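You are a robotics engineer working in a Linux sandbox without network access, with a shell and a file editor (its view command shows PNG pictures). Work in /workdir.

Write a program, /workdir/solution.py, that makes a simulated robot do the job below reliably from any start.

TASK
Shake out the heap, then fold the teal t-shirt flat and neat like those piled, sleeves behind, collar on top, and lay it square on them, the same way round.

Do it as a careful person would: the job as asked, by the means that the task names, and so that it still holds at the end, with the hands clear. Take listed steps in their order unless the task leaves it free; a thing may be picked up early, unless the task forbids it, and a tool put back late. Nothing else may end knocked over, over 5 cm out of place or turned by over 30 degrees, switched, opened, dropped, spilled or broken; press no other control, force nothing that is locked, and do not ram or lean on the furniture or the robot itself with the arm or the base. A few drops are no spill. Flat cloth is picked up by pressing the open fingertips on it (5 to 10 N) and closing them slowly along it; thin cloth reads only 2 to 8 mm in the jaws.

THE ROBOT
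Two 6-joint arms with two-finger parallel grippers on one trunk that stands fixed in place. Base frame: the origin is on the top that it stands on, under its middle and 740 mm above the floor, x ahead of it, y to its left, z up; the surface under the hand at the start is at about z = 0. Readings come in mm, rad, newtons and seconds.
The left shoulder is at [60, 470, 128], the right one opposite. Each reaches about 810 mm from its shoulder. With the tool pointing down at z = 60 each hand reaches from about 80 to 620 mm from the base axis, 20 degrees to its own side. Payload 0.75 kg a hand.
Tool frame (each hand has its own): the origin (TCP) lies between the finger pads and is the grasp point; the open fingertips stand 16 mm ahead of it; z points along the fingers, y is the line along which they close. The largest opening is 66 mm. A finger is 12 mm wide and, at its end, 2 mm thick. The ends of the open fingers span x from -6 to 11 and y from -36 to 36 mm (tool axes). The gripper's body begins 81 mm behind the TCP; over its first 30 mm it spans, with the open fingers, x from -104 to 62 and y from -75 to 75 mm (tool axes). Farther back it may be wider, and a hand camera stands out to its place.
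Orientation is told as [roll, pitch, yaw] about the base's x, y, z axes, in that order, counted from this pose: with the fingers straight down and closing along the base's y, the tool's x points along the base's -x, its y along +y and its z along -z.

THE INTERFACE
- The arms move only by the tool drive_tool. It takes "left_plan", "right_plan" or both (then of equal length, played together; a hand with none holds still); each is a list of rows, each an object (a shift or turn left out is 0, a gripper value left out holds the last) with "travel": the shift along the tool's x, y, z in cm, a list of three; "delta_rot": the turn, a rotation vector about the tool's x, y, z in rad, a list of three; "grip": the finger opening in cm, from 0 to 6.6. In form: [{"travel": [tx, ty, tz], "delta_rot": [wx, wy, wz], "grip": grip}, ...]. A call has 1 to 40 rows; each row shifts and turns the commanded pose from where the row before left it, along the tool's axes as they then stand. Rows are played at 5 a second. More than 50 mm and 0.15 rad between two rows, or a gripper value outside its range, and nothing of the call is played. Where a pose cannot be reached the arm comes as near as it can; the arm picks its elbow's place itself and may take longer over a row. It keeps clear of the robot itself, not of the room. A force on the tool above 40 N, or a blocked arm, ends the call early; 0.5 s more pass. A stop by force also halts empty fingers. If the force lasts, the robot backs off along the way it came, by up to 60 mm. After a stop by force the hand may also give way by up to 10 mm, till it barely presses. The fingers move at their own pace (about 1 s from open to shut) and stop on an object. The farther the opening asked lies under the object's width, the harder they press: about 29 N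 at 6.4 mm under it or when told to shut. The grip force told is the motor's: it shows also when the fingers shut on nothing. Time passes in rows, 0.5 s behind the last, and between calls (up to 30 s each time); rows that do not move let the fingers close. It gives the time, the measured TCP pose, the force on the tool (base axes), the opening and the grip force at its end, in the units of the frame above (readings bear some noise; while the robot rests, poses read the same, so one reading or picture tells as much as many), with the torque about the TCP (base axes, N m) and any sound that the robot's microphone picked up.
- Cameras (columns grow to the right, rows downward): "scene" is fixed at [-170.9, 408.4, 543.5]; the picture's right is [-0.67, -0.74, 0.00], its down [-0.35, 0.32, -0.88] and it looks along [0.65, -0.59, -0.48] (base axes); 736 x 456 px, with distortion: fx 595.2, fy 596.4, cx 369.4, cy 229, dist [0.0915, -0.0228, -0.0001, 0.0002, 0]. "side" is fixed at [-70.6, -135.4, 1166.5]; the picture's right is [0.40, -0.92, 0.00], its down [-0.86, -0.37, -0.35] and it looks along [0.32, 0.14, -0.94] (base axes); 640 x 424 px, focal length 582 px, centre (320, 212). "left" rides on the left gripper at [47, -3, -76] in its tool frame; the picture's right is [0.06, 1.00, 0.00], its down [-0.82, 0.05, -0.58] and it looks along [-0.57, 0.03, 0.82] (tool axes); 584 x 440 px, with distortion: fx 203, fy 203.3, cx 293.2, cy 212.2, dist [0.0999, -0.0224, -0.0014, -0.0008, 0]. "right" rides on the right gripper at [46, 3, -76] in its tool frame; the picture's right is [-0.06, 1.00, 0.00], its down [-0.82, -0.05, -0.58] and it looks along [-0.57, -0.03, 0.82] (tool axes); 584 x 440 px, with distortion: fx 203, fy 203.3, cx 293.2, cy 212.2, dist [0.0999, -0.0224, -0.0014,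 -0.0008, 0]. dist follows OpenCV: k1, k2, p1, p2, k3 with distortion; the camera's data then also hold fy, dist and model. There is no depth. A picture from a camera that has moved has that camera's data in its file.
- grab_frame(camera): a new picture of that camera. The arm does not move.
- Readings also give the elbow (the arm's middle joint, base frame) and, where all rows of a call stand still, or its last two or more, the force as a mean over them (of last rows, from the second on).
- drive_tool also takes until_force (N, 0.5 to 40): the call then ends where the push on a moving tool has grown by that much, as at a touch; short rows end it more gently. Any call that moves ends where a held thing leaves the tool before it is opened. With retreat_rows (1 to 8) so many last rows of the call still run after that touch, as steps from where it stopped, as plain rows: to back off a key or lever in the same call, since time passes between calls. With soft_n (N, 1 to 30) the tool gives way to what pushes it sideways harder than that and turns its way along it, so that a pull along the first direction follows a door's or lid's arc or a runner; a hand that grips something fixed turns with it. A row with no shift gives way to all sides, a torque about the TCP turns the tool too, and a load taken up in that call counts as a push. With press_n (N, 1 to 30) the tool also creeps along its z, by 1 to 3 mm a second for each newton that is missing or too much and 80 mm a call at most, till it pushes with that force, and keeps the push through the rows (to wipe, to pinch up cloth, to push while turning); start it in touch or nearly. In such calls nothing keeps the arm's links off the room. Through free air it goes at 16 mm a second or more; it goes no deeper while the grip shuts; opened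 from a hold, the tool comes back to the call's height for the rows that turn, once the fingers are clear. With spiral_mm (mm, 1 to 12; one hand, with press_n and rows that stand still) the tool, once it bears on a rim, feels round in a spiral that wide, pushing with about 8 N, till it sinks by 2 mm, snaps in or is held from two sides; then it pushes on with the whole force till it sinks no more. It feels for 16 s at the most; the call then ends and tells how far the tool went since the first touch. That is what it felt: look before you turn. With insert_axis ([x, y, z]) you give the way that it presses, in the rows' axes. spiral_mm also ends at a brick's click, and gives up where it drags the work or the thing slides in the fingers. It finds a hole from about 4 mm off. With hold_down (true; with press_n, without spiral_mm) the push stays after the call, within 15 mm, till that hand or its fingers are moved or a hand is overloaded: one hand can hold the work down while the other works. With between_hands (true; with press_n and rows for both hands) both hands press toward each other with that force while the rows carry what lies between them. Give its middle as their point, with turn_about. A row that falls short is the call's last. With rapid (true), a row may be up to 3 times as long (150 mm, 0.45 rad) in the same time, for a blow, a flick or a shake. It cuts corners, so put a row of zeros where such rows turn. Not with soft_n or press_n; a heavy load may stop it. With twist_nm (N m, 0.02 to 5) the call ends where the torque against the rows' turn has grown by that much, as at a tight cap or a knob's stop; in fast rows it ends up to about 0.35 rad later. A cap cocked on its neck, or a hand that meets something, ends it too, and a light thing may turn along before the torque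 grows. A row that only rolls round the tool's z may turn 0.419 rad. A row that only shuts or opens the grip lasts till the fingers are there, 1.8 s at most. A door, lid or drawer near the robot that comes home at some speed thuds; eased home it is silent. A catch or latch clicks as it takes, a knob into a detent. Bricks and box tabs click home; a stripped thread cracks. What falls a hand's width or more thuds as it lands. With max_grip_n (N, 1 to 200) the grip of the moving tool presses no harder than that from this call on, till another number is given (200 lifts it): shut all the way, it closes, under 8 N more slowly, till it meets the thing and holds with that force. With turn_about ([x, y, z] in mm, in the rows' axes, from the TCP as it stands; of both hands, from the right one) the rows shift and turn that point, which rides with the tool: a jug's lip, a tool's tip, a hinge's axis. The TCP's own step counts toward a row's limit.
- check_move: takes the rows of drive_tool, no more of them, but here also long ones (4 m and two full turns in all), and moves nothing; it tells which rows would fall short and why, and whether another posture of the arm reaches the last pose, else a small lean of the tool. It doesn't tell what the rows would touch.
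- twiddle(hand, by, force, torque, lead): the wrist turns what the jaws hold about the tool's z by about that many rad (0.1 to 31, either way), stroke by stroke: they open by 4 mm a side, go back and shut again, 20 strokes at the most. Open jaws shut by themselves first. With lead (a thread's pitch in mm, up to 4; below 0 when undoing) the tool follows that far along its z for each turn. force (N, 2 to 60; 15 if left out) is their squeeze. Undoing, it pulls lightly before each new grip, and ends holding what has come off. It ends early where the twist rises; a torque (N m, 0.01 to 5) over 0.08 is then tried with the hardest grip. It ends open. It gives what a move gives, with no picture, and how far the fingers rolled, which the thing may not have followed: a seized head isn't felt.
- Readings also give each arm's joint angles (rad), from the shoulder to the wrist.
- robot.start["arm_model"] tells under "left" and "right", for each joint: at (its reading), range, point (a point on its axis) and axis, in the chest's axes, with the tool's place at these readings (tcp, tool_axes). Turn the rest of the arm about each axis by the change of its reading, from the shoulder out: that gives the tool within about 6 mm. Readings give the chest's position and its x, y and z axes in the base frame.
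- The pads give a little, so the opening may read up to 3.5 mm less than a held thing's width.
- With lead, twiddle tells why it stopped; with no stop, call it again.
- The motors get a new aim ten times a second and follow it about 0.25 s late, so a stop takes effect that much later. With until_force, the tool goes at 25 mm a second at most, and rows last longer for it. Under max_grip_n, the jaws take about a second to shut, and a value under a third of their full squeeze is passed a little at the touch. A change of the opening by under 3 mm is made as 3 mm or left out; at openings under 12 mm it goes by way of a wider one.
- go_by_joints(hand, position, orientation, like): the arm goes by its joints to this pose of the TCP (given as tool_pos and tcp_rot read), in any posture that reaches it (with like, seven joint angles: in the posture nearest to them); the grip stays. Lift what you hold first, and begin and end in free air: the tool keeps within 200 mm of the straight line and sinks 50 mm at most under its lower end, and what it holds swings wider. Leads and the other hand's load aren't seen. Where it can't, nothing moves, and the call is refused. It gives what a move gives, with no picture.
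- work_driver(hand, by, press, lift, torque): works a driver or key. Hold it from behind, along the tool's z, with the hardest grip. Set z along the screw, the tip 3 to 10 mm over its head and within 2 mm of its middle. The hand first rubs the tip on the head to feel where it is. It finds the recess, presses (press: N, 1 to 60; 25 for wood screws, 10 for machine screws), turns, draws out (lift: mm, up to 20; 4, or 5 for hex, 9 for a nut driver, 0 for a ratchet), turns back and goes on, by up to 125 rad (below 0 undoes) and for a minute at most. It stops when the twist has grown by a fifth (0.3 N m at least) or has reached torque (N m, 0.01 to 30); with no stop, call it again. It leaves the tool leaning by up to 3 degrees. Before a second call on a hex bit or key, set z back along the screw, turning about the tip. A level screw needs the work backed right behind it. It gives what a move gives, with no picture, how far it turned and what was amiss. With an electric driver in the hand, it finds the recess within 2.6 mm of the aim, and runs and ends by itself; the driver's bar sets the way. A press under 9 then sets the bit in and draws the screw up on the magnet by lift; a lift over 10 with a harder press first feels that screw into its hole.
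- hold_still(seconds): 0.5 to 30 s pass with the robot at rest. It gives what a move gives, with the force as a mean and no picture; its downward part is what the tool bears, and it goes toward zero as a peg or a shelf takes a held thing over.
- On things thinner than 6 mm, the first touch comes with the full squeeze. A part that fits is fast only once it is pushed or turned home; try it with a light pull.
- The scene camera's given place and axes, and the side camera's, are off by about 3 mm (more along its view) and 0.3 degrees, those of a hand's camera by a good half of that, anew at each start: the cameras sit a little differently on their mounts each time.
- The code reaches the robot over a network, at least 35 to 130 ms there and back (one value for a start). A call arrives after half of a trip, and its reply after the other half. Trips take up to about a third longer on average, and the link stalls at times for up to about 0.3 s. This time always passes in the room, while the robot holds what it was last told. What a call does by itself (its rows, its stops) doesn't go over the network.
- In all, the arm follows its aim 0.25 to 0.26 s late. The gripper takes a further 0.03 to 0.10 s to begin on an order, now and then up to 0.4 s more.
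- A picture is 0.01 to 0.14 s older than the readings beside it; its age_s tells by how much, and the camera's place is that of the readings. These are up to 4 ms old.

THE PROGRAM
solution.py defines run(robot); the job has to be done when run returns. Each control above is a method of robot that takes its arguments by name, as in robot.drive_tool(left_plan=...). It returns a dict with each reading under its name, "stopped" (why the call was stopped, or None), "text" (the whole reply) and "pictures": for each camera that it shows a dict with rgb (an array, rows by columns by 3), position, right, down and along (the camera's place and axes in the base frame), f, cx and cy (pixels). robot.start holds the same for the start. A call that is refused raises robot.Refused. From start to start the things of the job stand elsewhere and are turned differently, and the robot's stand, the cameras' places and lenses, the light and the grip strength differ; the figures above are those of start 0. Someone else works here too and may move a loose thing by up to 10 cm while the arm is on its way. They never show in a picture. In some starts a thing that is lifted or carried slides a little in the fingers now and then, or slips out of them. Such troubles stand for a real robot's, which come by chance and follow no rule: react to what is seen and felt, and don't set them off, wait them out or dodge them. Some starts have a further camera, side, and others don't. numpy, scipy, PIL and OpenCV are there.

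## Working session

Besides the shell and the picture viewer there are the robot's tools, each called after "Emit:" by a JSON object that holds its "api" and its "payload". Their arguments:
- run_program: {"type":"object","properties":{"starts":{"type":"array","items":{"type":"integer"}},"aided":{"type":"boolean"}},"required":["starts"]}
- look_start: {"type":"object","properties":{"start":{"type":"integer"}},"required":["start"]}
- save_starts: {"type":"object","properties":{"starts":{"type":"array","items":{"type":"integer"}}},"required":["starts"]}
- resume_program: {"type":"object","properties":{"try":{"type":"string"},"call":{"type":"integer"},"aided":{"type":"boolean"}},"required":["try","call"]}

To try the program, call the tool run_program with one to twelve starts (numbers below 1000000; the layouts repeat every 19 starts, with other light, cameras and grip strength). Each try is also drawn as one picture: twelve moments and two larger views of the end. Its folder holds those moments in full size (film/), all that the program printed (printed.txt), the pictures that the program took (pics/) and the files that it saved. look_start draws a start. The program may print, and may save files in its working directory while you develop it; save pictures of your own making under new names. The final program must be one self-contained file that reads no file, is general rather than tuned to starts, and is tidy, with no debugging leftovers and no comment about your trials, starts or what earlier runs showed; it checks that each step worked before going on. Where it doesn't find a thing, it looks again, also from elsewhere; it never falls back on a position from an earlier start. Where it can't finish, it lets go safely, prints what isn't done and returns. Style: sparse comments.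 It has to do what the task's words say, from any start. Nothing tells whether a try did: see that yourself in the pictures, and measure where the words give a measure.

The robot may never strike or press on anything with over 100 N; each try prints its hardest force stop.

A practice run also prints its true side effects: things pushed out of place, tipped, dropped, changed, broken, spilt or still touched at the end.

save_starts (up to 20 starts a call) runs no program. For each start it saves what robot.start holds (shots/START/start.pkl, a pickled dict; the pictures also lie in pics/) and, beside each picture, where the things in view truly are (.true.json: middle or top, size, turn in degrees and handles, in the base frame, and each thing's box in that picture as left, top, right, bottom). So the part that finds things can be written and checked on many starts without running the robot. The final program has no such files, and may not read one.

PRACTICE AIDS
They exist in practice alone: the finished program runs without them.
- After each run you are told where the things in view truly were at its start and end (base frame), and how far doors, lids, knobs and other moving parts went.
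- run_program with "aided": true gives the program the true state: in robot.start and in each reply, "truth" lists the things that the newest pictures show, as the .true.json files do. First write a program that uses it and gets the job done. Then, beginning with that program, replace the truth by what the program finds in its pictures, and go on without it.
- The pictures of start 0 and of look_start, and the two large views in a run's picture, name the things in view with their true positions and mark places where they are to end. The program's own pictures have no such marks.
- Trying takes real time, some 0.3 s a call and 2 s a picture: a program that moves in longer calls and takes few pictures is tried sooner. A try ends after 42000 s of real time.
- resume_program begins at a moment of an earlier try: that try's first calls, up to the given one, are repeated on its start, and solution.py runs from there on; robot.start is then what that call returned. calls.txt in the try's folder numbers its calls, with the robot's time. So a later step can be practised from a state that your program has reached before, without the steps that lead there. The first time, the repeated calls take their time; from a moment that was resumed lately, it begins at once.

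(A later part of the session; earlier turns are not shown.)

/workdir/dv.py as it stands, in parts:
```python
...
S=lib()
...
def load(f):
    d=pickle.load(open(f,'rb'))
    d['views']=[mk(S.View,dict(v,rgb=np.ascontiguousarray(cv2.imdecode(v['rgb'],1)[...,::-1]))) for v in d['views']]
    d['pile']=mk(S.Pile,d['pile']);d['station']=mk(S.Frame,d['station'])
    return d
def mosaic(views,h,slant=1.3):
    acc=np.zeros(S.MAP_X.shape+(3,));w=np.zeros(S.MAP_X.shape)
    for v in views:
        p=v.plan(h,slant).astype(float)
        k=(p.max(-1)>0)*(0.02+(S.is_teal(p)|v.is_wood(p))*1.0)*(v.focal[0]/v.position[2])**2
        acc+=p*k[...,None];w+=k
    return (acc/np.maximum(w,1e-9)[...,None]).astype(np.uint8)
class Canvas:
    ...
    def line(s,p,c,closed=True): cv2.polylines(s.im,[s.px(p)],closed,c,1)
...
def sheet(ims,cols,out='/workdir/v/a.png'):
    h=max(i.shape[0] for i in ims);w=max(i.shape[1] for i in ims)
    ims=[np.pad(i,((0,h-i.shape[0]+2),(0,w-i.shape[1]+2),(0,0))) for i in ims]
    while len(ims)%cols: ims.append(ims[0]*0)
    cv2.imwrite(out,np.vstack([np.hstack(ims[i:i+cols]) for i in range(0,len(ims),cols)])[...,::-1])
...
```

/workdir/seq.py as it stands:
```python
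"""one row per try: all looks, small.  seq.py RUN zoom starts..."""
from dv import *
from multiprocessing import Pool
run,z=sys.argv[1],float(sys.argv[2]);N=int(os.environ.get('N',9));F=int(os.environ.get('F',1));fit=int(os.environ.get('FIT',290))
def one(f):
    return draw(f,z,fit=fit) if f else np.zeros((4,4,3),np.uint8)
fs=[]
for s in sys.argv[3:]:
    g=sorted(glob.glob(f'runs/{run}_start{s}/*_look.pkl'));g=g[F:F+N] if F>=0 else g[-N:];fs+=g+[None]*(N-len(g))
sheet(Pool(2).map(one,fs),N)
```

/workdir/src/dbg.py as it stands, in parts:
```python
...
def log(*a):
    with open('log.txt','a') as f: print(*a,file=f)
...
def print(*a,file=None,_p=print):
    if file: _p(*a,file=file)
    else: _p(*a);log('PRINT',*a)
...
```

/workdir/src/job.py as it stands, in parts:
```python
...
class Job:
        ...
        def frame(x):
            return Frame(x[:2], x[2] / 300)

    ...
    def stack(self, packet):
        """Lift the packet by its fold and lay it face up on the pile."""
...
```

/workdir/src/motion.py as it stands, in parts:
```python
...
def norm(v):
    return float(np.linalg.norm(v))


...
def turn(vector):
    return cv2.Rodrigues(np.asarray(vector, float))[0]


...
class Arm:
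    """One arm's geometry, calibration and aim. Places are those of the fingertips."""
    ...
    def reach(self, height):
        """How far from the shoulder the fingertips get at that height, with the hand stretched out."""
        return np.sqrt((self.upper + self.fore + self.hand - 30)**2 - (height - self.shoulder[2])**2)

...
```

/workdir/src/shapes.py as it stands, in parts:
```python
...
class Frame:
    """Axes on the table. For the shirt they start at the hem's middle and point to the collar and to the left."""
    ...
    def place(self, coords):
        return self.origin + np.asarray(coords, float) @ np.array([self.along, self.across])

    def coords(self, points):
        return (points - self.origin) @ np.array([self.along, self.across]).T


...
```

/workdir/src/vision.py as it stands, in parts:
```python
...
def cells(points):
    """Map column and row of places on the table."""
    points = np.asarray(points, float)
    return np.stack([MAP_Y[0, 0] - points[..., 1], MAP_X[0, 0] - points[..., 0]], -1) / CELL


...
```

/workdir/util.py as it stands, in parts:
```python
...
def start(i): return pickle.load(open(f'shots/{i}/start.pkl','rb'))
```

View /workdir/v/a.png

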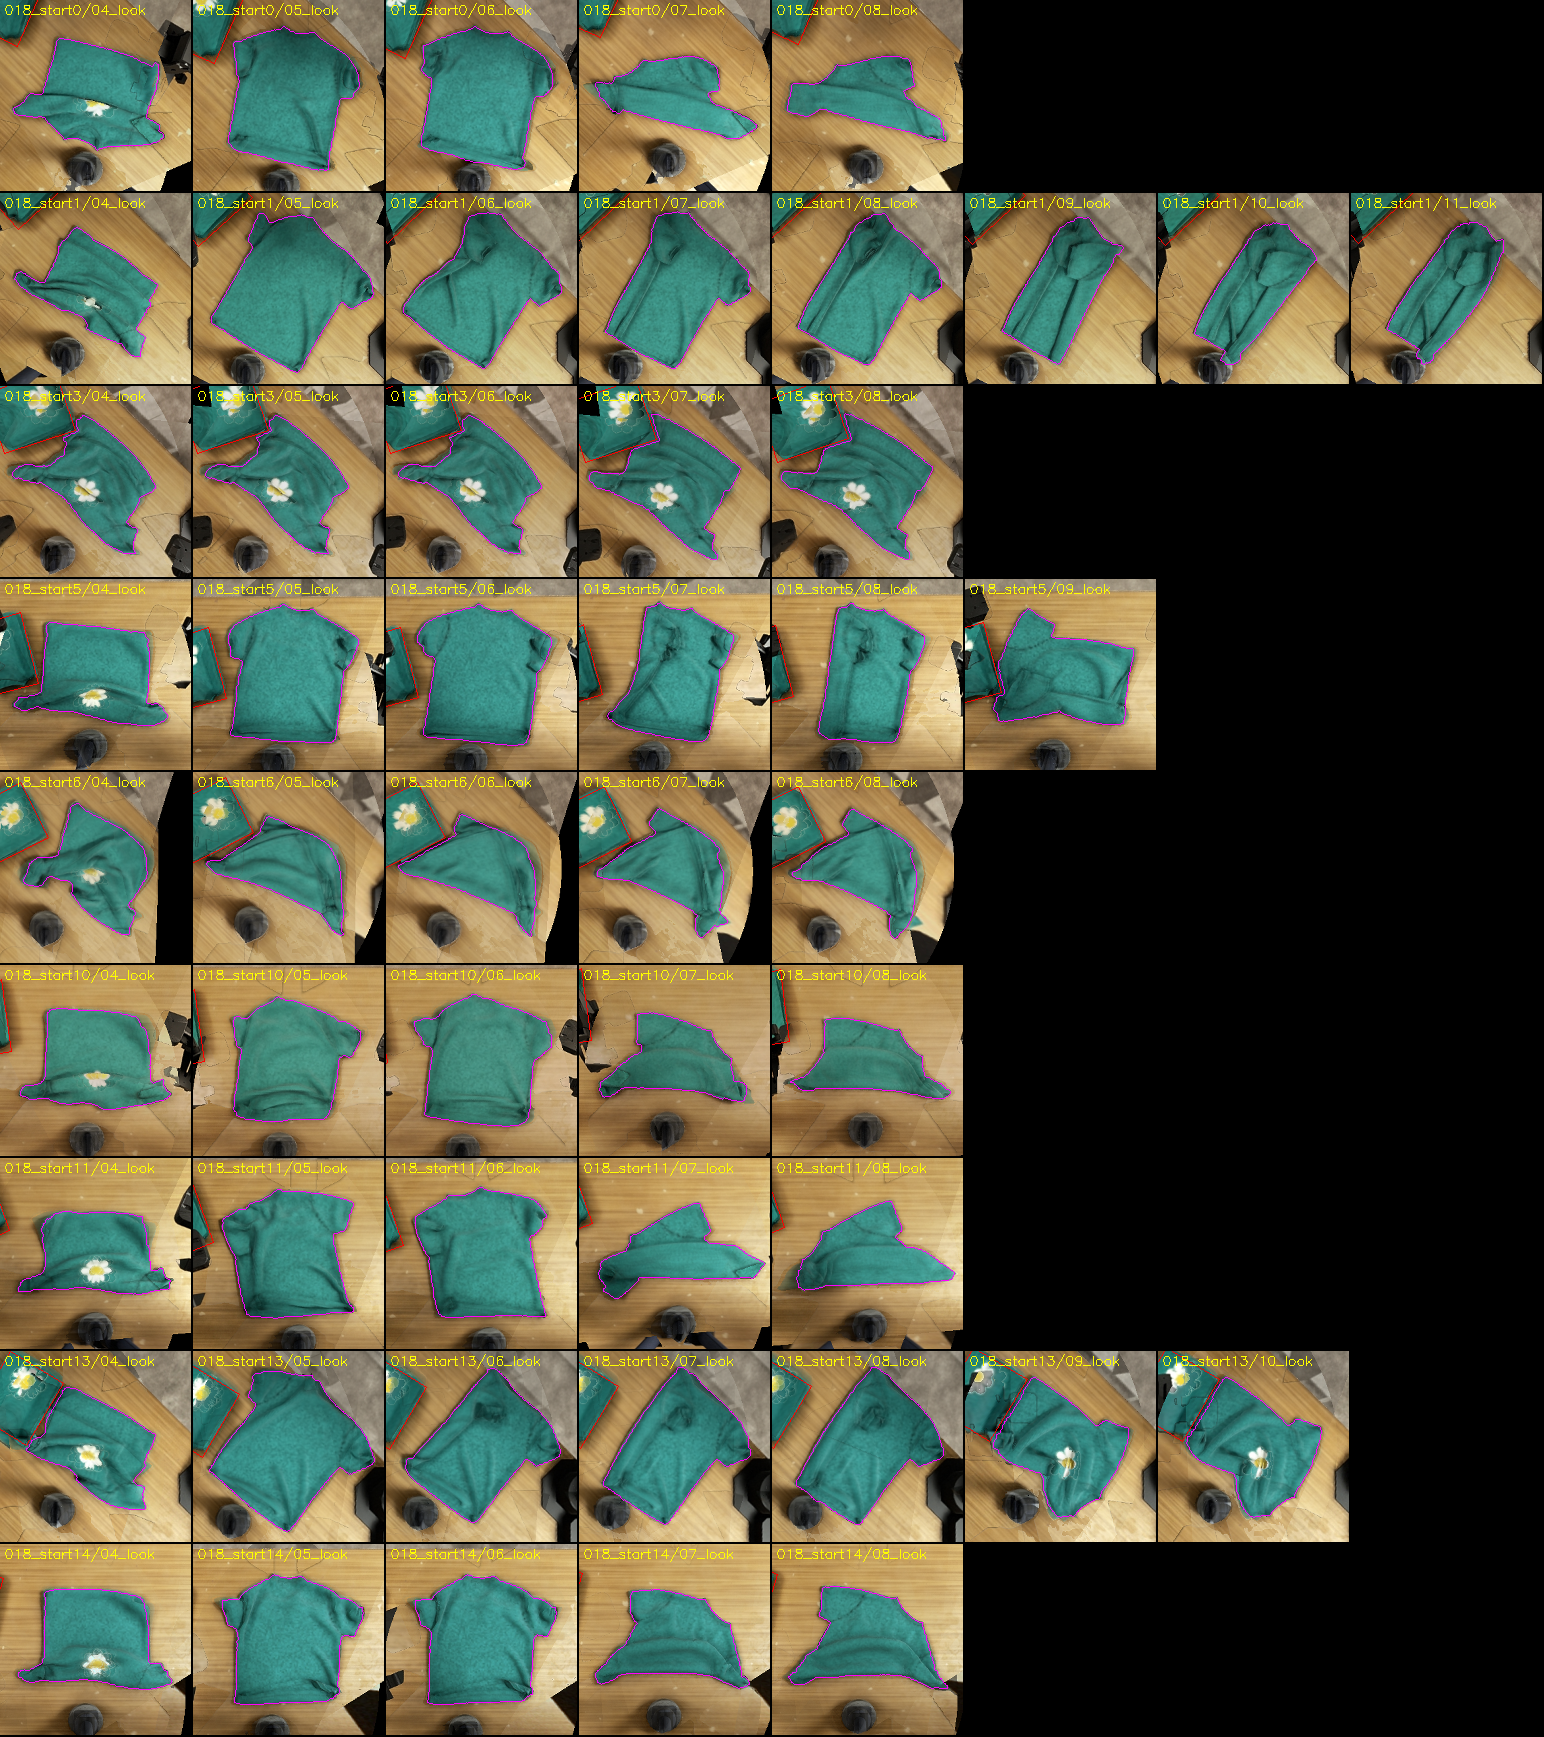

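```bash
cd /workdir; for s in 4 5 9 13 14 6; do echo == $s; grep -B5 "SETBACK" runs/018_start$s/log.txt | grep -v "reg \|dump" | cut -c1-250; done
```

```text
== 4
  go 89 t151 real 856  | l [131.   4. 125.] e [  2.  57. -53.] F [-0. 16. -2.] o 28.3 | r [429.   4. 125.] e [-14.  83. -63.] F [17. 21. -3.] o 28.3
> observe call 89 [[280.  80.]]
  go 90 t156 real 860  | l [182. 254. 360.] e [  2.  48. -52.] F [ 0. -2. -7.] o 66.1 | r [ 206. -106.  360.] e [-52.  89. -94.] F [-0.  5. -4.] o 66.1
< observe Sight(52268,white 0)
  SETBACK turn_over the hem is not seen
--
  go 123 t200 real 1091  | l [310. 161. 135.] e [ -2.   4. -24.] F [-6.  9. -0.] o 45.1 | r [ 386. -127.  135.] e [ -4.   4. -11.] F [ -9. -10.  -3.] o 45.1
  go 127 t202 real 1096  | l [310. 161.  40.] e [  2.  -1. -18.] F [ 1. -2.  4.] o 45.1 | r [ 386. -127.   40.] e [-3.  5. -8.] F [1. 1. 4.] o 45.1
  go 128 t203 real 1111 stopped in row 3 (left hand): the force on the tool passed its limit at 40 N (the readings | l [319. 151.   6.] e [0. 0. 0.] F [ 1. -1.  3.] o 44.8 | r [ 387. -118.    4.] e [0. 0. 0.] F [-1. -0.  3.] o 45.1
  SETBACK pinch stopped in row 3 (left hand): the force on the tool passed its limit at 40 N (the readings are from after the stop)
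== 5
  go 116 t174 real 975  | l [127. 137.  -3.] e [-0. -2.  5.] F [ 0. -0.  8.] o 44.4
  go 117 t174 real 982  | l [127. 137.  -4.] e [-0. -2.  6.] F [-1.  3. 10.] o 44.4
  go 118 t177 real 1008  | l [127. 137.  -4.] e [-1. -3.  6.] F [-2.  4. 10.] o 2.9
  go 119 t179 real 1028  | l [70. 38. 16.] e [2. 1. 1.] F [-2. 15.  1.] o 2.7
  go 120 t182 real 1042 stopped in row 4 (left hand): the arm was blocked (arm near the robot's body); the command | l [72. 36. 12.] e [0. 0. 0.] F [  3. -20.  -2.] o 27.8
  SETBACK fold_over stopped in row 4 (left hand): the arm was blocked (arm near the robot's body)
== 9
  go 105 t168 real 965  | l [327.  80. 485.] e [  8.  -4. -27.] F [ 3. -3.  1.] o 2.7 | r [ 341. -211.  485.] e [ -2.   5. -29.] F [10.  6. 14.] o 2.5
  go 106 t169 real 969  | l [327.  80. 485.] e [  8.  -4. -27.] F [ 2. -3.  1.] o 2.7 | r [ 341. -211.  485.] e [ -2.   5. -29.] F [10.  6. 14.] o 2.5
  go 107 t170 real 980  | l [327.  80. 485.] e [ 14.  -4. -26.] F [ 7. -8.  6.] o 2.7 | r [ 341. -211.  485.] e [ -0.   6. -29.] F [-0.  1. -6.] o 2.5
  go 108 t176 real 1028  | l [127.  71.  15.] e [  2.   4. -11.] F [ 1. -2.  5.] o 2.7 | r [ 141. -221.   15.] e [  4.  13. -10.] F [  1. -15.  22.] o 2.7
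  go 109 t177 real 1038 stopped in row 1 (right hand): the force on the tool passed its limit at 50 N (the reading | l [135.  71.   9.] e [0. 0. 0.] F [-0.  1.  2.] o 27.2 | r [ 151. -203.   11.] e [0. 0. 0.] F [-2. -2. -0.] o 21.5
  SETBACK lay_flat stopped in row 1 (right hand): the force on the tool passed its limit at 50 N (the readings are from after the stop)
== 13
  go 155 t205 real 867  | r [ 181. -392.   -2.] e [-2.  4. 87.] F [-0.  0.  3.] o 44.9
  go 156 t206 real 867  | r [ 181. -392.   -3.] e [-2.  4. 88.] F [ 0. -0.  3.] o 44.9
  go 157 t207 real 868  | r [ 181. -392.   -4.] e [-3.  4. 89.] F [0. 0. 4.] o 44.9
  go 158 t208 real 868  | r [ 181. -392.   -6.] e [-3.  4. 90.] F [-1. -0.  3.] o 44.9
  go 159 t208 real 869  | r [ 181. -392.   -7.] e [-3.  4. 92.] F [-0.  0.  3.] o 44.9
  SETBACK pinch a hand has no cloth
--
  go 189 t259 real 1138  | l [184.  83. 135.] e [  4.  -3. -19.] F [0. 2. 2.] o 45.1 | r [ 224. -313.  135.] e [-18.   4. -13.] F [-0. -0.  5.] o 45.1
  go 193 t261 real 1142  | l [184.  83.  40.] e [  3.  -4. -18.] F [ 1. -3.  5.] o 45.1 | r [ 224. -313.   40.] e [-23.   7. -11.] F [2. 0. 5.] o 45.1
  go 194 t262 real 1153 stopped in row 3 (right hand): the force on the tool passed its limit at 49 N (the reading | l [187.  80.   2.] e [0. 0. 0.] F [-2.  6.  1.] o 45.1 | r [ 221. -304.    7.] e [0. 0. 0.] F [2. 1. 0.] o 45.1
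  SETBACK pinch stopped in row 3 (right hand): the force on the tool passed its limit at 49 N (the readings are from after the stop)
== 14
  go 84 t120 real 625  | l [171. 158. 360.] e [-3.  3. -2.] F [ -3.   7. -10.] o 65.7 | r [ 163. -215.  360.] e [ 2. -6.  1.] F [ -4.  -5. -10.] o 65.6
  go 85 t124 real 627  | l [290. 410. 300.] e [-1. -2.  2.] F [-1. -2.  0.] o 65.7
  go 86 t126 real 628  | r [ 290. -410.  300.] e [ 3.  0. -2.] F [1. 1. 3.] o 65.6
  go 87 t129 real 630  | l [290. 410. 300.] e [ 2.  1. -2.] F [-5.  2. -8.] o 44.7 | r [ 290. -410.  300.] e [-1.  2. -3.] F [-6. -1. -8.] o 44.5
  go 87 t129 real 630  | l [290. 410. 300.] e [ 2.  1. -2.] F [-5.  2. -8.] o 44.7
  SETBACK pinch an arm would touch the robot
== 6
  go 168 t228 real 1326  | r [  34. -272.   -1.] e [ 3.  1. 15.] F [-2.  1.  6.] o 44.7
  go 169 t229 real 1331  | r [  34. -272.   -3.] e [ 3.  1. 14.] F [-1.  1.  7.] o 44.7
  go 170 t230 real 1338  | r [  34. -272.   -4.] e [ 3.  2. 15.] F [-2.  0.  7.] o 44.7
  go 171 t230 real 1344  | r [  34. -272.   -5.] e [ 4.  2. 14.] F [-0.  2.  6.] o 44.7
  go 172 t233 real 1365  | r [  34. -272.   -5.] e [ 3.  1. 13.] F [-0. -1.  1.] o 0.0
  SETBACK pinch a hand has no cloth
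```

```bash
cd /workdir; cat > fv.py <<'E'
"""fold sequence in the shirt's frame.  fv.py zoom cols run..."""
from dv import *
import re
from multiprocessing import Pool
z=float(sys.argv[1]);cols=int(sys.argv[2])
def nums(t): return [float(x) for x in re.findall(r'-?\d+\.?\d*',t)]
def one(a):
    f,fr,acts=a;d=load(f);m=mosaic([v for v in d['views'] if v.focal[0]<400],d['height'])
    sv=np.stack(np.meshgrid(np.arange(475,-45,-2/z),np.arange(245,-245,-2/z),indexing='ij'),-1)
    im=cv2.remap(m,S.cells(fr.place(sv)).astype(np.float32),None,cv2.INTER_CUBIC)
    px=lambda c:(int((245-c[1])*z/2),int((475-c[0])*z/2))
    for v in (95,-95): cv2.line(im,px((0,v)),px((434,v)),(255,255,0),1)
    for s in (0,434): cv2.line(im,px((s,95)),px((s,-95)),(255,255,0),1)
    for p,q in acts: cv2.arrowedLine(im,px(fr.coords(p)),px(fr.coords(q)),(255,0,0),1,tipLength=.06)
    cv2.putText(im,f[5:-9],(4,14),0,.45,(255,255,255),1);return im
jobs=[]
for r in sys.argv[3:]:
    last=None;fr=None
    for l in open(f'runs/{r}/log.txt'):
        if l.startswith('  dump') and ' look ' in l:
            last=[f'runs/{r}/{int(l.split()[1]):02d}_look.pkl',fr,[]]
            if fr: jobs.append(last)
        if l.startswith('> fold_sides'):
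            n=nums(l.split('Frame')[1]);fr=S.Frame(n[:2],np.radians(n[2]));last[1]=fr
            if not jobs or jobs[-1] is not last: jobs.append(last)
        if l.startswith('> fold_over'): n=np.array(nums(l.split('[[')[1]));last[2].append((n[:2],n[2:4]))
        if l.startswith(('> spread','> lay_flat','> stack')): fr=None
sheet(Pool(2).map(one,jobs),cols)
E
python fv.py 1.0 7 018_start1 018_start5 018_start13; cp v/a.png v/b.png; N=8 python seq.py 018 0.66 4 9 15; python -c "
import cv2,numpy as np
a,b=cv2.imread('v/b.png'),cv2.imread('v/a.png');w=max(a.shape[1],b.shape[1]);cv2.imwrite('v/a.png',np.vstack([np.pad(x,((0,0),(0,w-x.shape[1]),(0,0))) for x in (a,b)]))"
```

```text
Traceback (most recent call last):
  File "/workdir/fv.py", line 28, in <module>
    sheet(Pool(2).map(one,jobs),cols)
          ~~~~~~~~~~~^^^^^^^^^^
_pickle.PicklingError: Can't pickle <class 'S.Frame'>: import of module 'S' failed
```

View /workdir/v/a.png

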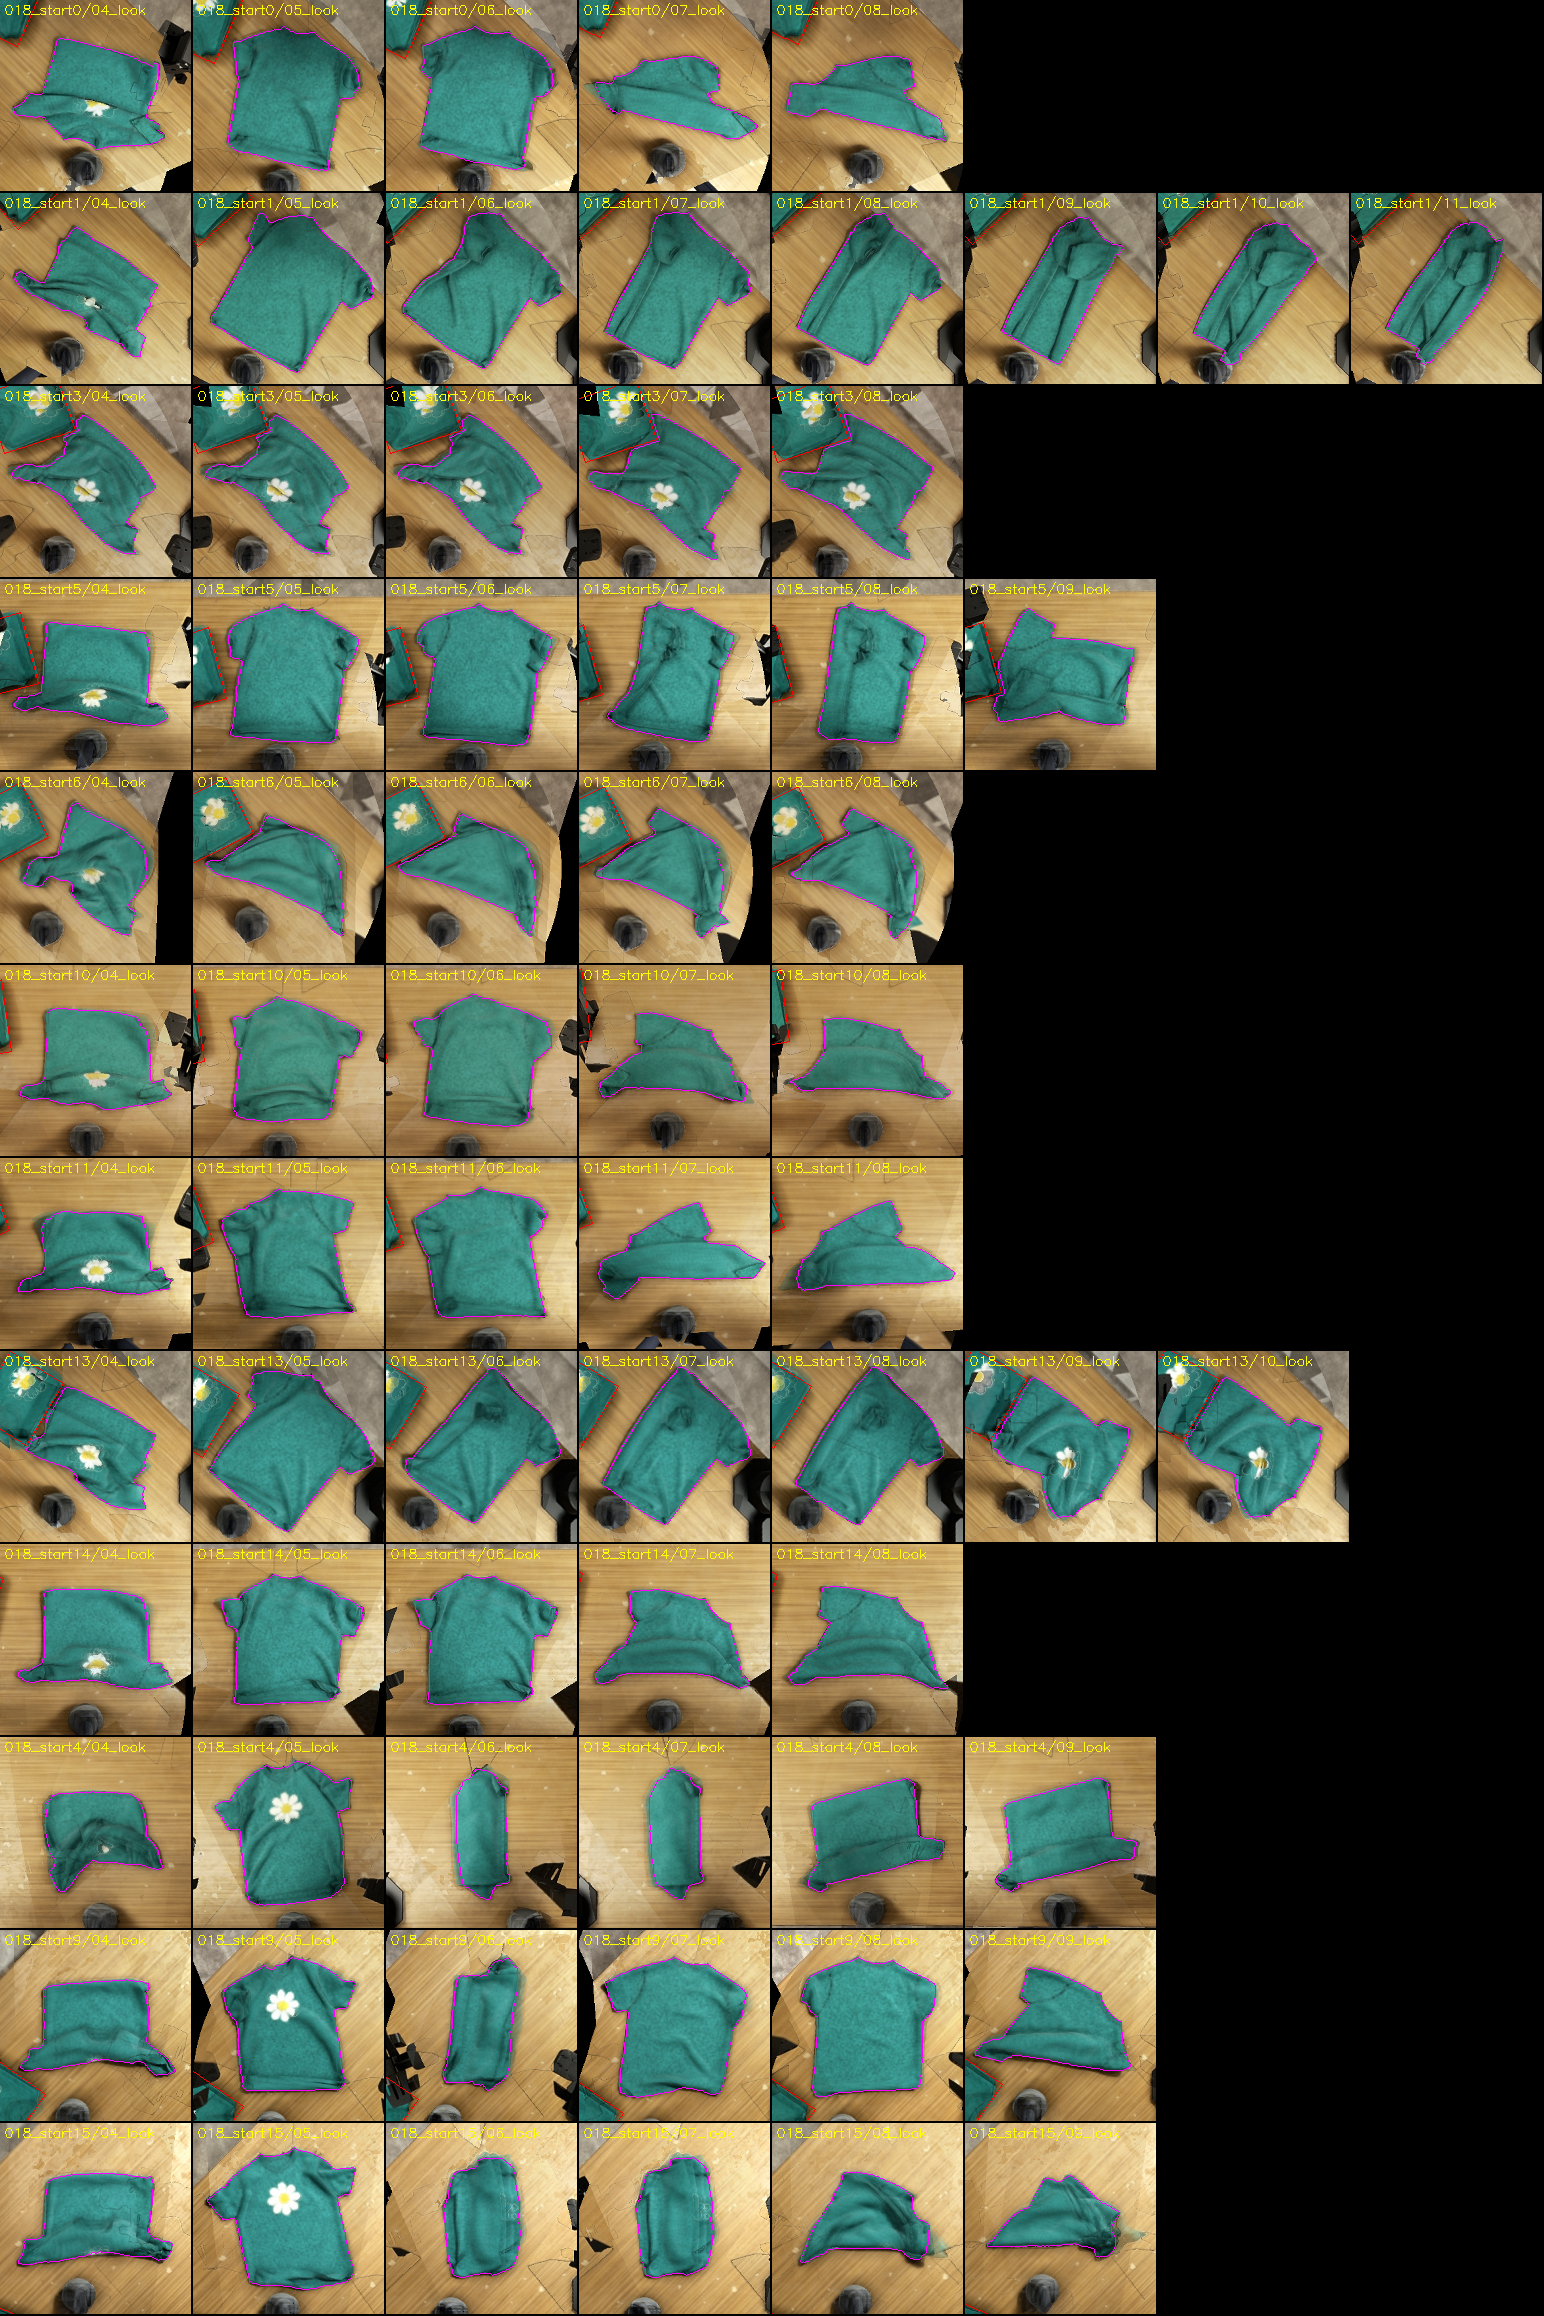

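```bash
cd /workdir; sed -i 's/^sheet(Pool(2).map(one,jobs),cols)/def two(i): return one(jobs[i])\nsheet(Pool(2).map(two,range(len(jobs))),cols)/' fv.py; python fv.py 1.0 7 018_start1 018_start5 018_start13; grep " go " runs/018_start4/log.txt | sed -n '/go 8[4-9] /p' | cut -c1-200; echo; grep " go " runs/018_start13/log.txt | sed -n '/go 14[5-9] \|go 15[0-2] \|go 17[5-9] \|go 18[0-9] /p' | cut -c1-200; sed -n 86,89p runs/018_start4/calls.txt | cut -c1-400; grep -n "go 8[3-7] " -B3 runs/018_start14/log.txt | grep -v " go " | cut -c1-250; grep -A3 "go 84 " runs/018_start14/log.txt | head -3|cut -c1-200;  grep -B12 "SETBACK" runs/018_start14/log.txt | grep "pinch\|plan" | cut -c1-250
```

```text
  go 84 t136 real 719  | l [ 89. 129.   2.] e [ 5. -1.  2.] F [1. 3. 8.] o 2.5 | r [ 128. -135.    0.] e [4. 4. 2.] F [ 2.  3. 11.] o 2.8
  go 85 t141 real 760  | l [280. 147. 485.] e [-1. -7. -9.] F [ 4. -5.  3.] o 2.5 | r [ 334. -115.  485.] e [  2.   8. -11.] F [10. 12. 16.] o 2.5
  go 86 t142 real 766  | l [277. 159. 485.] e [-0. -9. -8.] F [ 1. -0. -9.] o 2.5 | r [ 336. -127.  485.] e [  1.  10. -11.] F [6. 8. 6.] o 2.5
  go 87 t143 real 779  | l [280. 147. 485.] e [-3. -5. -9.] F [ 1. -3. -3.] o 2.5 | r [ 334. -115.  485.] e [  3.  10. -12.] F [4. 5. 2.] o 2.5
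  go 88 t150 real 841  | l [147.  20.  15.] e [ 1. 58. 39.] F [-0. 14. -0.] o 2.5 | r [413.  20.  15.] e [-2. 75. 54.] F [-10. -12.  -0.] o 2.2
  go 89 t151 real 856  | l [131.   4. 125.] e [  2.  57. -53.] F [-0. 16. -2.] o 28.3 | r [429.   4. 125.] e [-14.  83. -63.] F [17. 21. -3.] o 28.3

  go 145 t197 real 860  | r [ 175. -395.   -3.] e [-1.  2. 90.] F [ 1. -1.  5.] o 44.9
  go 146 t198 real 861  | r [ 175. -395.   -4.] e [-1.  2. 91.] F [-0.  0.  4.] o 44.9
  go 147 t199 real 862  | r [ 175. -395.   -6.] e [-1.  2. 92.] F [-1. -1.  4.] o 44.9
  go 148 t199 real 862  | r [ 175. -395.   -7.] e [-1.  2. 93.] F [ 0. -1.  4.] o 44.9
  go 149 t200 real 863  | r [ 175. -395.   60.] e [-4.  2. 89.] F [ 0.  1. -5.] o 44.9
  go 150 t201 real 864  | r [ 181. -392.   40.] e [-4.  2. 95.] F [ 1. -1.  4.] o 44.9
  go 151 t202 real 864  | r [ 181. -392.    3.] e [-2.  4. 84.] F [1. 0. 4.] o 44.9
  go 152 t203 real 865  | r [ 181. -392.    2.] e [-2.  4. 83.] F [0. 1. 4.] o 44.9
  go 177 t229 real 894  | l [143.   1.  40.] e [  2.  -3. -18.] F [ 1. -2.  4.] o 44.9 | r [ 433. -194.   40.] e [-17. -16.  -4.] F [ 1. -0.  4.] o 44.9
  go 178 t230 real 907  | l [143.   1.  -3.] e [  3. -12.   5.] F [ 1. -2. 30.] o 44.0 | r [ 433. -194.   -2.] e [-2. -1.  4.] F [-8. -7. 19.] o 45.5
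  go 179 t234 real 954  | l [143.   1.  -3.] e [  4. -17.   6.] F [  2. -10.  26.] o 3.5 | r [ 433. -194.   -2.] e [-3.  7.  6.] F [-5. -2. 19.] o 3.7
  go 180 t239 real 1014  | l [319. -31. 485.] e [ -4.   1. -29.] F [-2. -0. -1.] o 3.1 | r [ 153. -272.  485.] e [25.  7.  9.] F [ -1.  -2. -13.] o 3.3
  go 181 t240 real 1021  | l [319. -31. 485.] e [ -3.   0. -28.] F [-0.  1. -2.] o 3.1 | r [ 153. -272.  485.] e [26.  6.  9.] F [ -1.  -3. -14.] o 3.3
  go 182 t242 real 1037  | l [312. -41. 485.] e [  2.  -3. -34.] F [  7. -11.   7.] o 3.1 | r [ 160. -262.  485.] e [27.  7.  8.] F [ -2.  -2. -13.] o 3.3
  go 183 t248 real 1105  | l [154.  66.  15.] e [  8.  -9. -10.] F [ 6. -7.  3.] o 3.1 | r [ -13. -145.   15.] e [13. 30. 27.] F [ 4. -8.  2.] o 3.3
  go 184 t252 real 1129  | l [151.  88. 125.] e [ -1.   6. -32.] F [ 0.  1. -9.] o 27.9 | r [ -35. -147.  125.] e [15. 29. -3.] F [-2.  3. -7.] o 28.4
  go 185 t255 real 1132  | l [199.  66. 360.] e [ -3.   4. -25.] F [-4.  8. -8.] o 66.0 | r [ 144. -300.  360.] e [ 14.   9. -13.] F [-3. -1. -7.] o 66.0
  go 189 t259 real 1138  | l [184.  83. 135.] e [  4.  -3. -19.] F [0. 2. 2.] o 45.1 | r [ 224. -313.  135.] e [-18.   4. -13.] F [-0. -0.  5.] o 45.1
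86 141.6 s drive_tool
87 143.0 s drive_tool
88 149.7 s drive_tool
89 151.3 s drive_tool
77-> pinch call 84 [{left:G([ 88.9 111.6],-43,sp -0.1), right:G([ 119.3 -196.2],47,sp -0.1)}]
78-< plan_grasps [{left:{yaw:-2.32, lean:[0. 0.], grip:45.00}, right:{yaw:2.39, lean:[0. 0.], grip:45.00}}, 11.18]
79-  reg 78(4,2.6) 82(5,1.4)
  go 84 t120 real 625  | l [171. 158. 360.] e [-3.  3. -2.] F [ -3.   7. -10.] o 65.7 | r [ 163. -215.  360.] e [ 2. -6.  1.] F [ -4.  -5. -10.] o 65.6
  go 85 t124 real 627  | l [290. 410. 300.] e [-1. -2.  2.] F [-1. -2.  0.] o 65.7
  go 86 t126 real 628  | r [ 290. -410.  300.] e [ 3.  0. -2.] F [1. 1. 3.] o 65.6
> pinch call 84 [{left:G([ 88.9 111.6],-43,sp -0.1), right:G([ 119.3 -196.2],47,sp -0.1)}]
< plan_grasps [{left:{yaw:-2.32, lean:[0. 0.], grip:45.00}, right:{yaw:2.39, lean:[0. 0.], grip:45.00}}, 11.18]
  SETBACK pinch an arm would touch the robot
```

View /workdir/v/a.png

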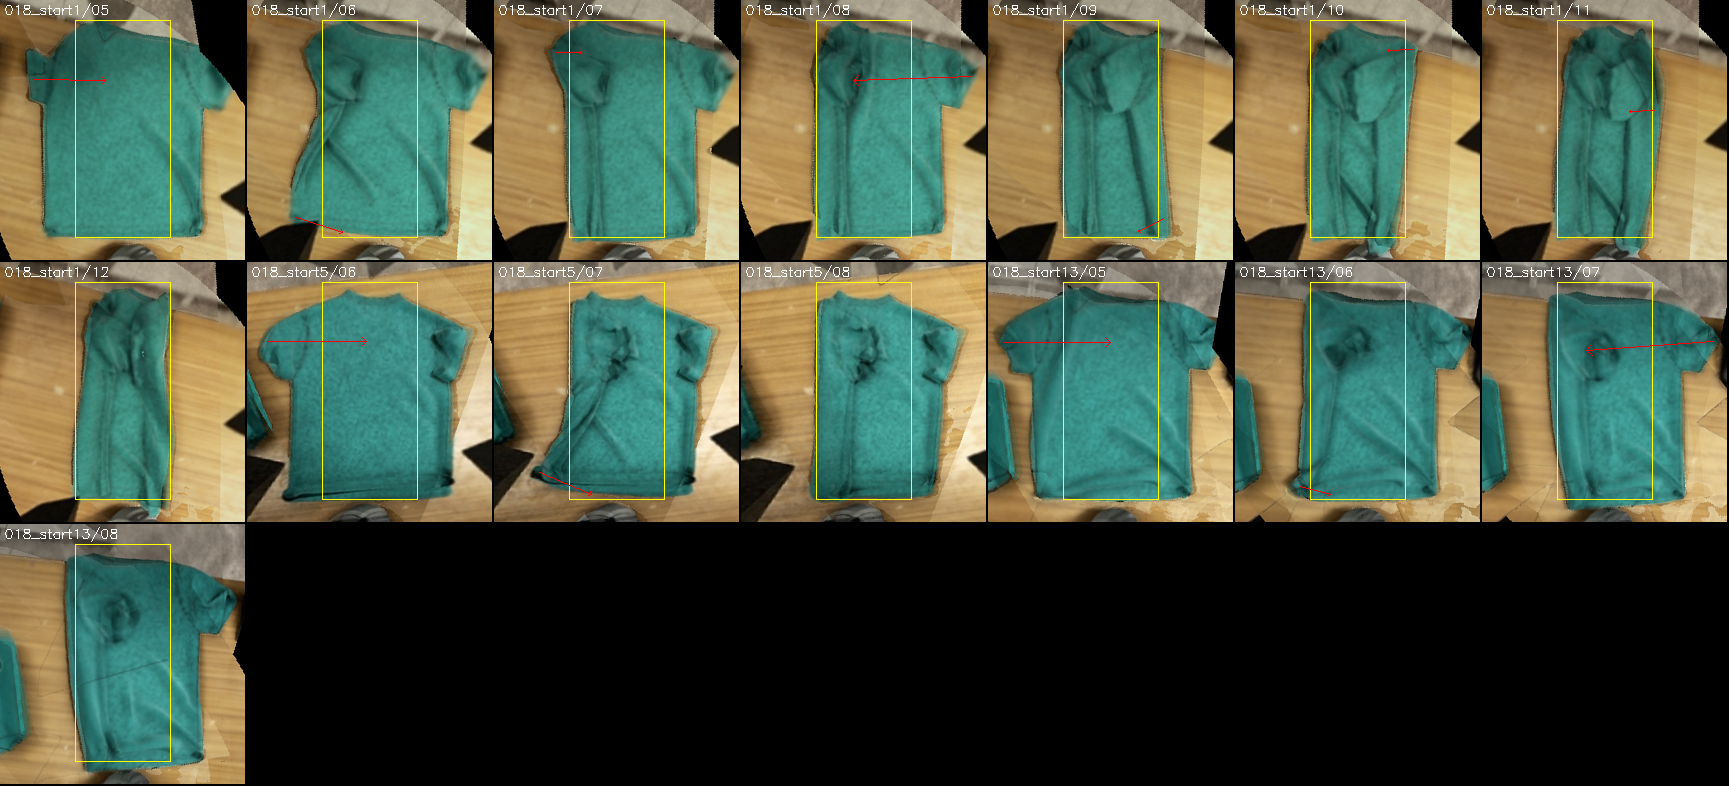

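```bash
cd /workdir; python - <<'E'
from dv import *
np.set_printoptions(precision=2,suppress=True)
st=pickle.load(open('shots/0/start.pkl','rb'));m=st['arm_model']['right']
print({k:np.array(v).round(2).tolist() for k,v in m.items() if k in('at','range')})
a=S.Arm('right',st);print(a.upper,a.fore,a.hand,a.reach(410),a.reach(450),a.reach(20))
P=np.array(m['point']);ax=np.array(m['axis'])[3];q=m['at'][3]
for v in list(m['range'][3])+[q]:
    w=P[3]+S.turn(ax*(v-q))@(P[5]-P[3]);print(v,S.norm(w-P[1]))
print(st['text'][:600])
E
grep -B3 -A8 "go 13[5-9] " runs/018_start13/log.txt | head -14 | cut -c1-220
```

```text
{'at': [0.92, 0.37, 0.0, 1.04, 0.0, 1.75, 0.92], 'range': [[-3.05, 3.05], [-1.82, 1.22], [0.0, 0.0], [0.03, 3.11], [-3.05, 3.05], [-1.83, 2.2], [-3.05, 3.05]]}
305.84103714184596 300.04329687563427 215.72668825172062 739.7164325456675 723.207024701841 784.1953841856564
0.03491 603.918775939439
3.10669 70.03348316909351
1.0355 553.2982559162824
time: 0.0
left_tool_pos: [308.9, 170.4, 290.0]
left_tcp_rot: [0.01, 0.012, -0.004]
left_wrist_force: [0.3, 0.4, -0.8]
left_wrist_torque: [-0.03, -0.01, 0.01]
left_opening: 65.9
left_grasp_force: 0.1
left_joint angles: [0.876, 0.143, 0.0, 1.18, 0.003, 1.834, 0.873]
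left_elbow: [125.1, 392.0, 416.0]
right_tool_pos: [336.0, -106.0, 235.6]
right_tcp_rot: [-0.012, 0.01, 0.005]
right_wrist_force: [-1.0, -0.2, -0.2]
right_wrist_torque: [0.02, -0.04, -0.03]
right_opening: 65.9
right_grasp_force: 0.1
right_joint angles: [0.922, 0.37, 0.0, 1.035, 0.002, 1.752, 0.916]
right_elbow: [159.0, -339.0, 386.1]

  go 132 t186 real 853  | r [ 169. -398.   -1.] e [ 0. -0. 88.] F [-0.  1.  4.] o 44.9
  go 133 t187 real 854  | r [ 169. -398.   -2.] e [ 0. -0. 89.] F [-1.  0.  3.] o 44.9
  go 134 t188 real 854  | r [ 169. -398.   -3.] e [ 0. -0. 90.] F [-1. -0.  3.] o 44.9
  go 135 t189 real 855  | r [ 169. -398.   -4.] e [ 0. -0. 91.] F [-1.  1.  2.] o 44.9
  go 136 t190 real 855  | r [ 169. -398.   -6.] e [ 0. -0. 93.] F [-1.  0.  2.] o 44.9
  go 137 t190 real 856  | r [ 169. -398.   -7.] e [ 0. -0. 94.] F [-2.  0.  2.] o 44.9
  go 138 t191 real 857  | r [ 169. -398.   60.] e [-3.  0. 89.] F [-3.  0. -5.] o 44.9
  go 139 t192 real 857  | r [ 175. -395.   40.] e [-2.  2. 95.] F [ 0. -0.  4.] o 44.9
  go 140 t193 real 858  | r [ 175. -395.    3.] e [-1.  2. 84.] F [-1.  1.  5.] o 44.9
  go 141 t194 real 858  | r [ 175. -395.    2.] e [-1.  2. 85.] F [ 0. -1.  4.] o 44.9
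  go 142 t195 real 859  | r [ 175. -395.    1.] e [-1.  2. 86.] F [ 0. -1.  6.] o 44.9
  go 143 t196 real 859  | r [ 175. -395.   -1.] e [-1.  2. 87.] F [ 0. -0.  4.] o 44.9
  go 144 t196 real 860  | r [ 175. -395.   -2.] e [-1.  2. 89.] F [ 0. -1.  5.] o 44.9
  go 145 t197 real 860  | r [ 175. -395.   -3.] e [-1.  2. 90.] F [ 1. -1.  5.] o 44.9
```

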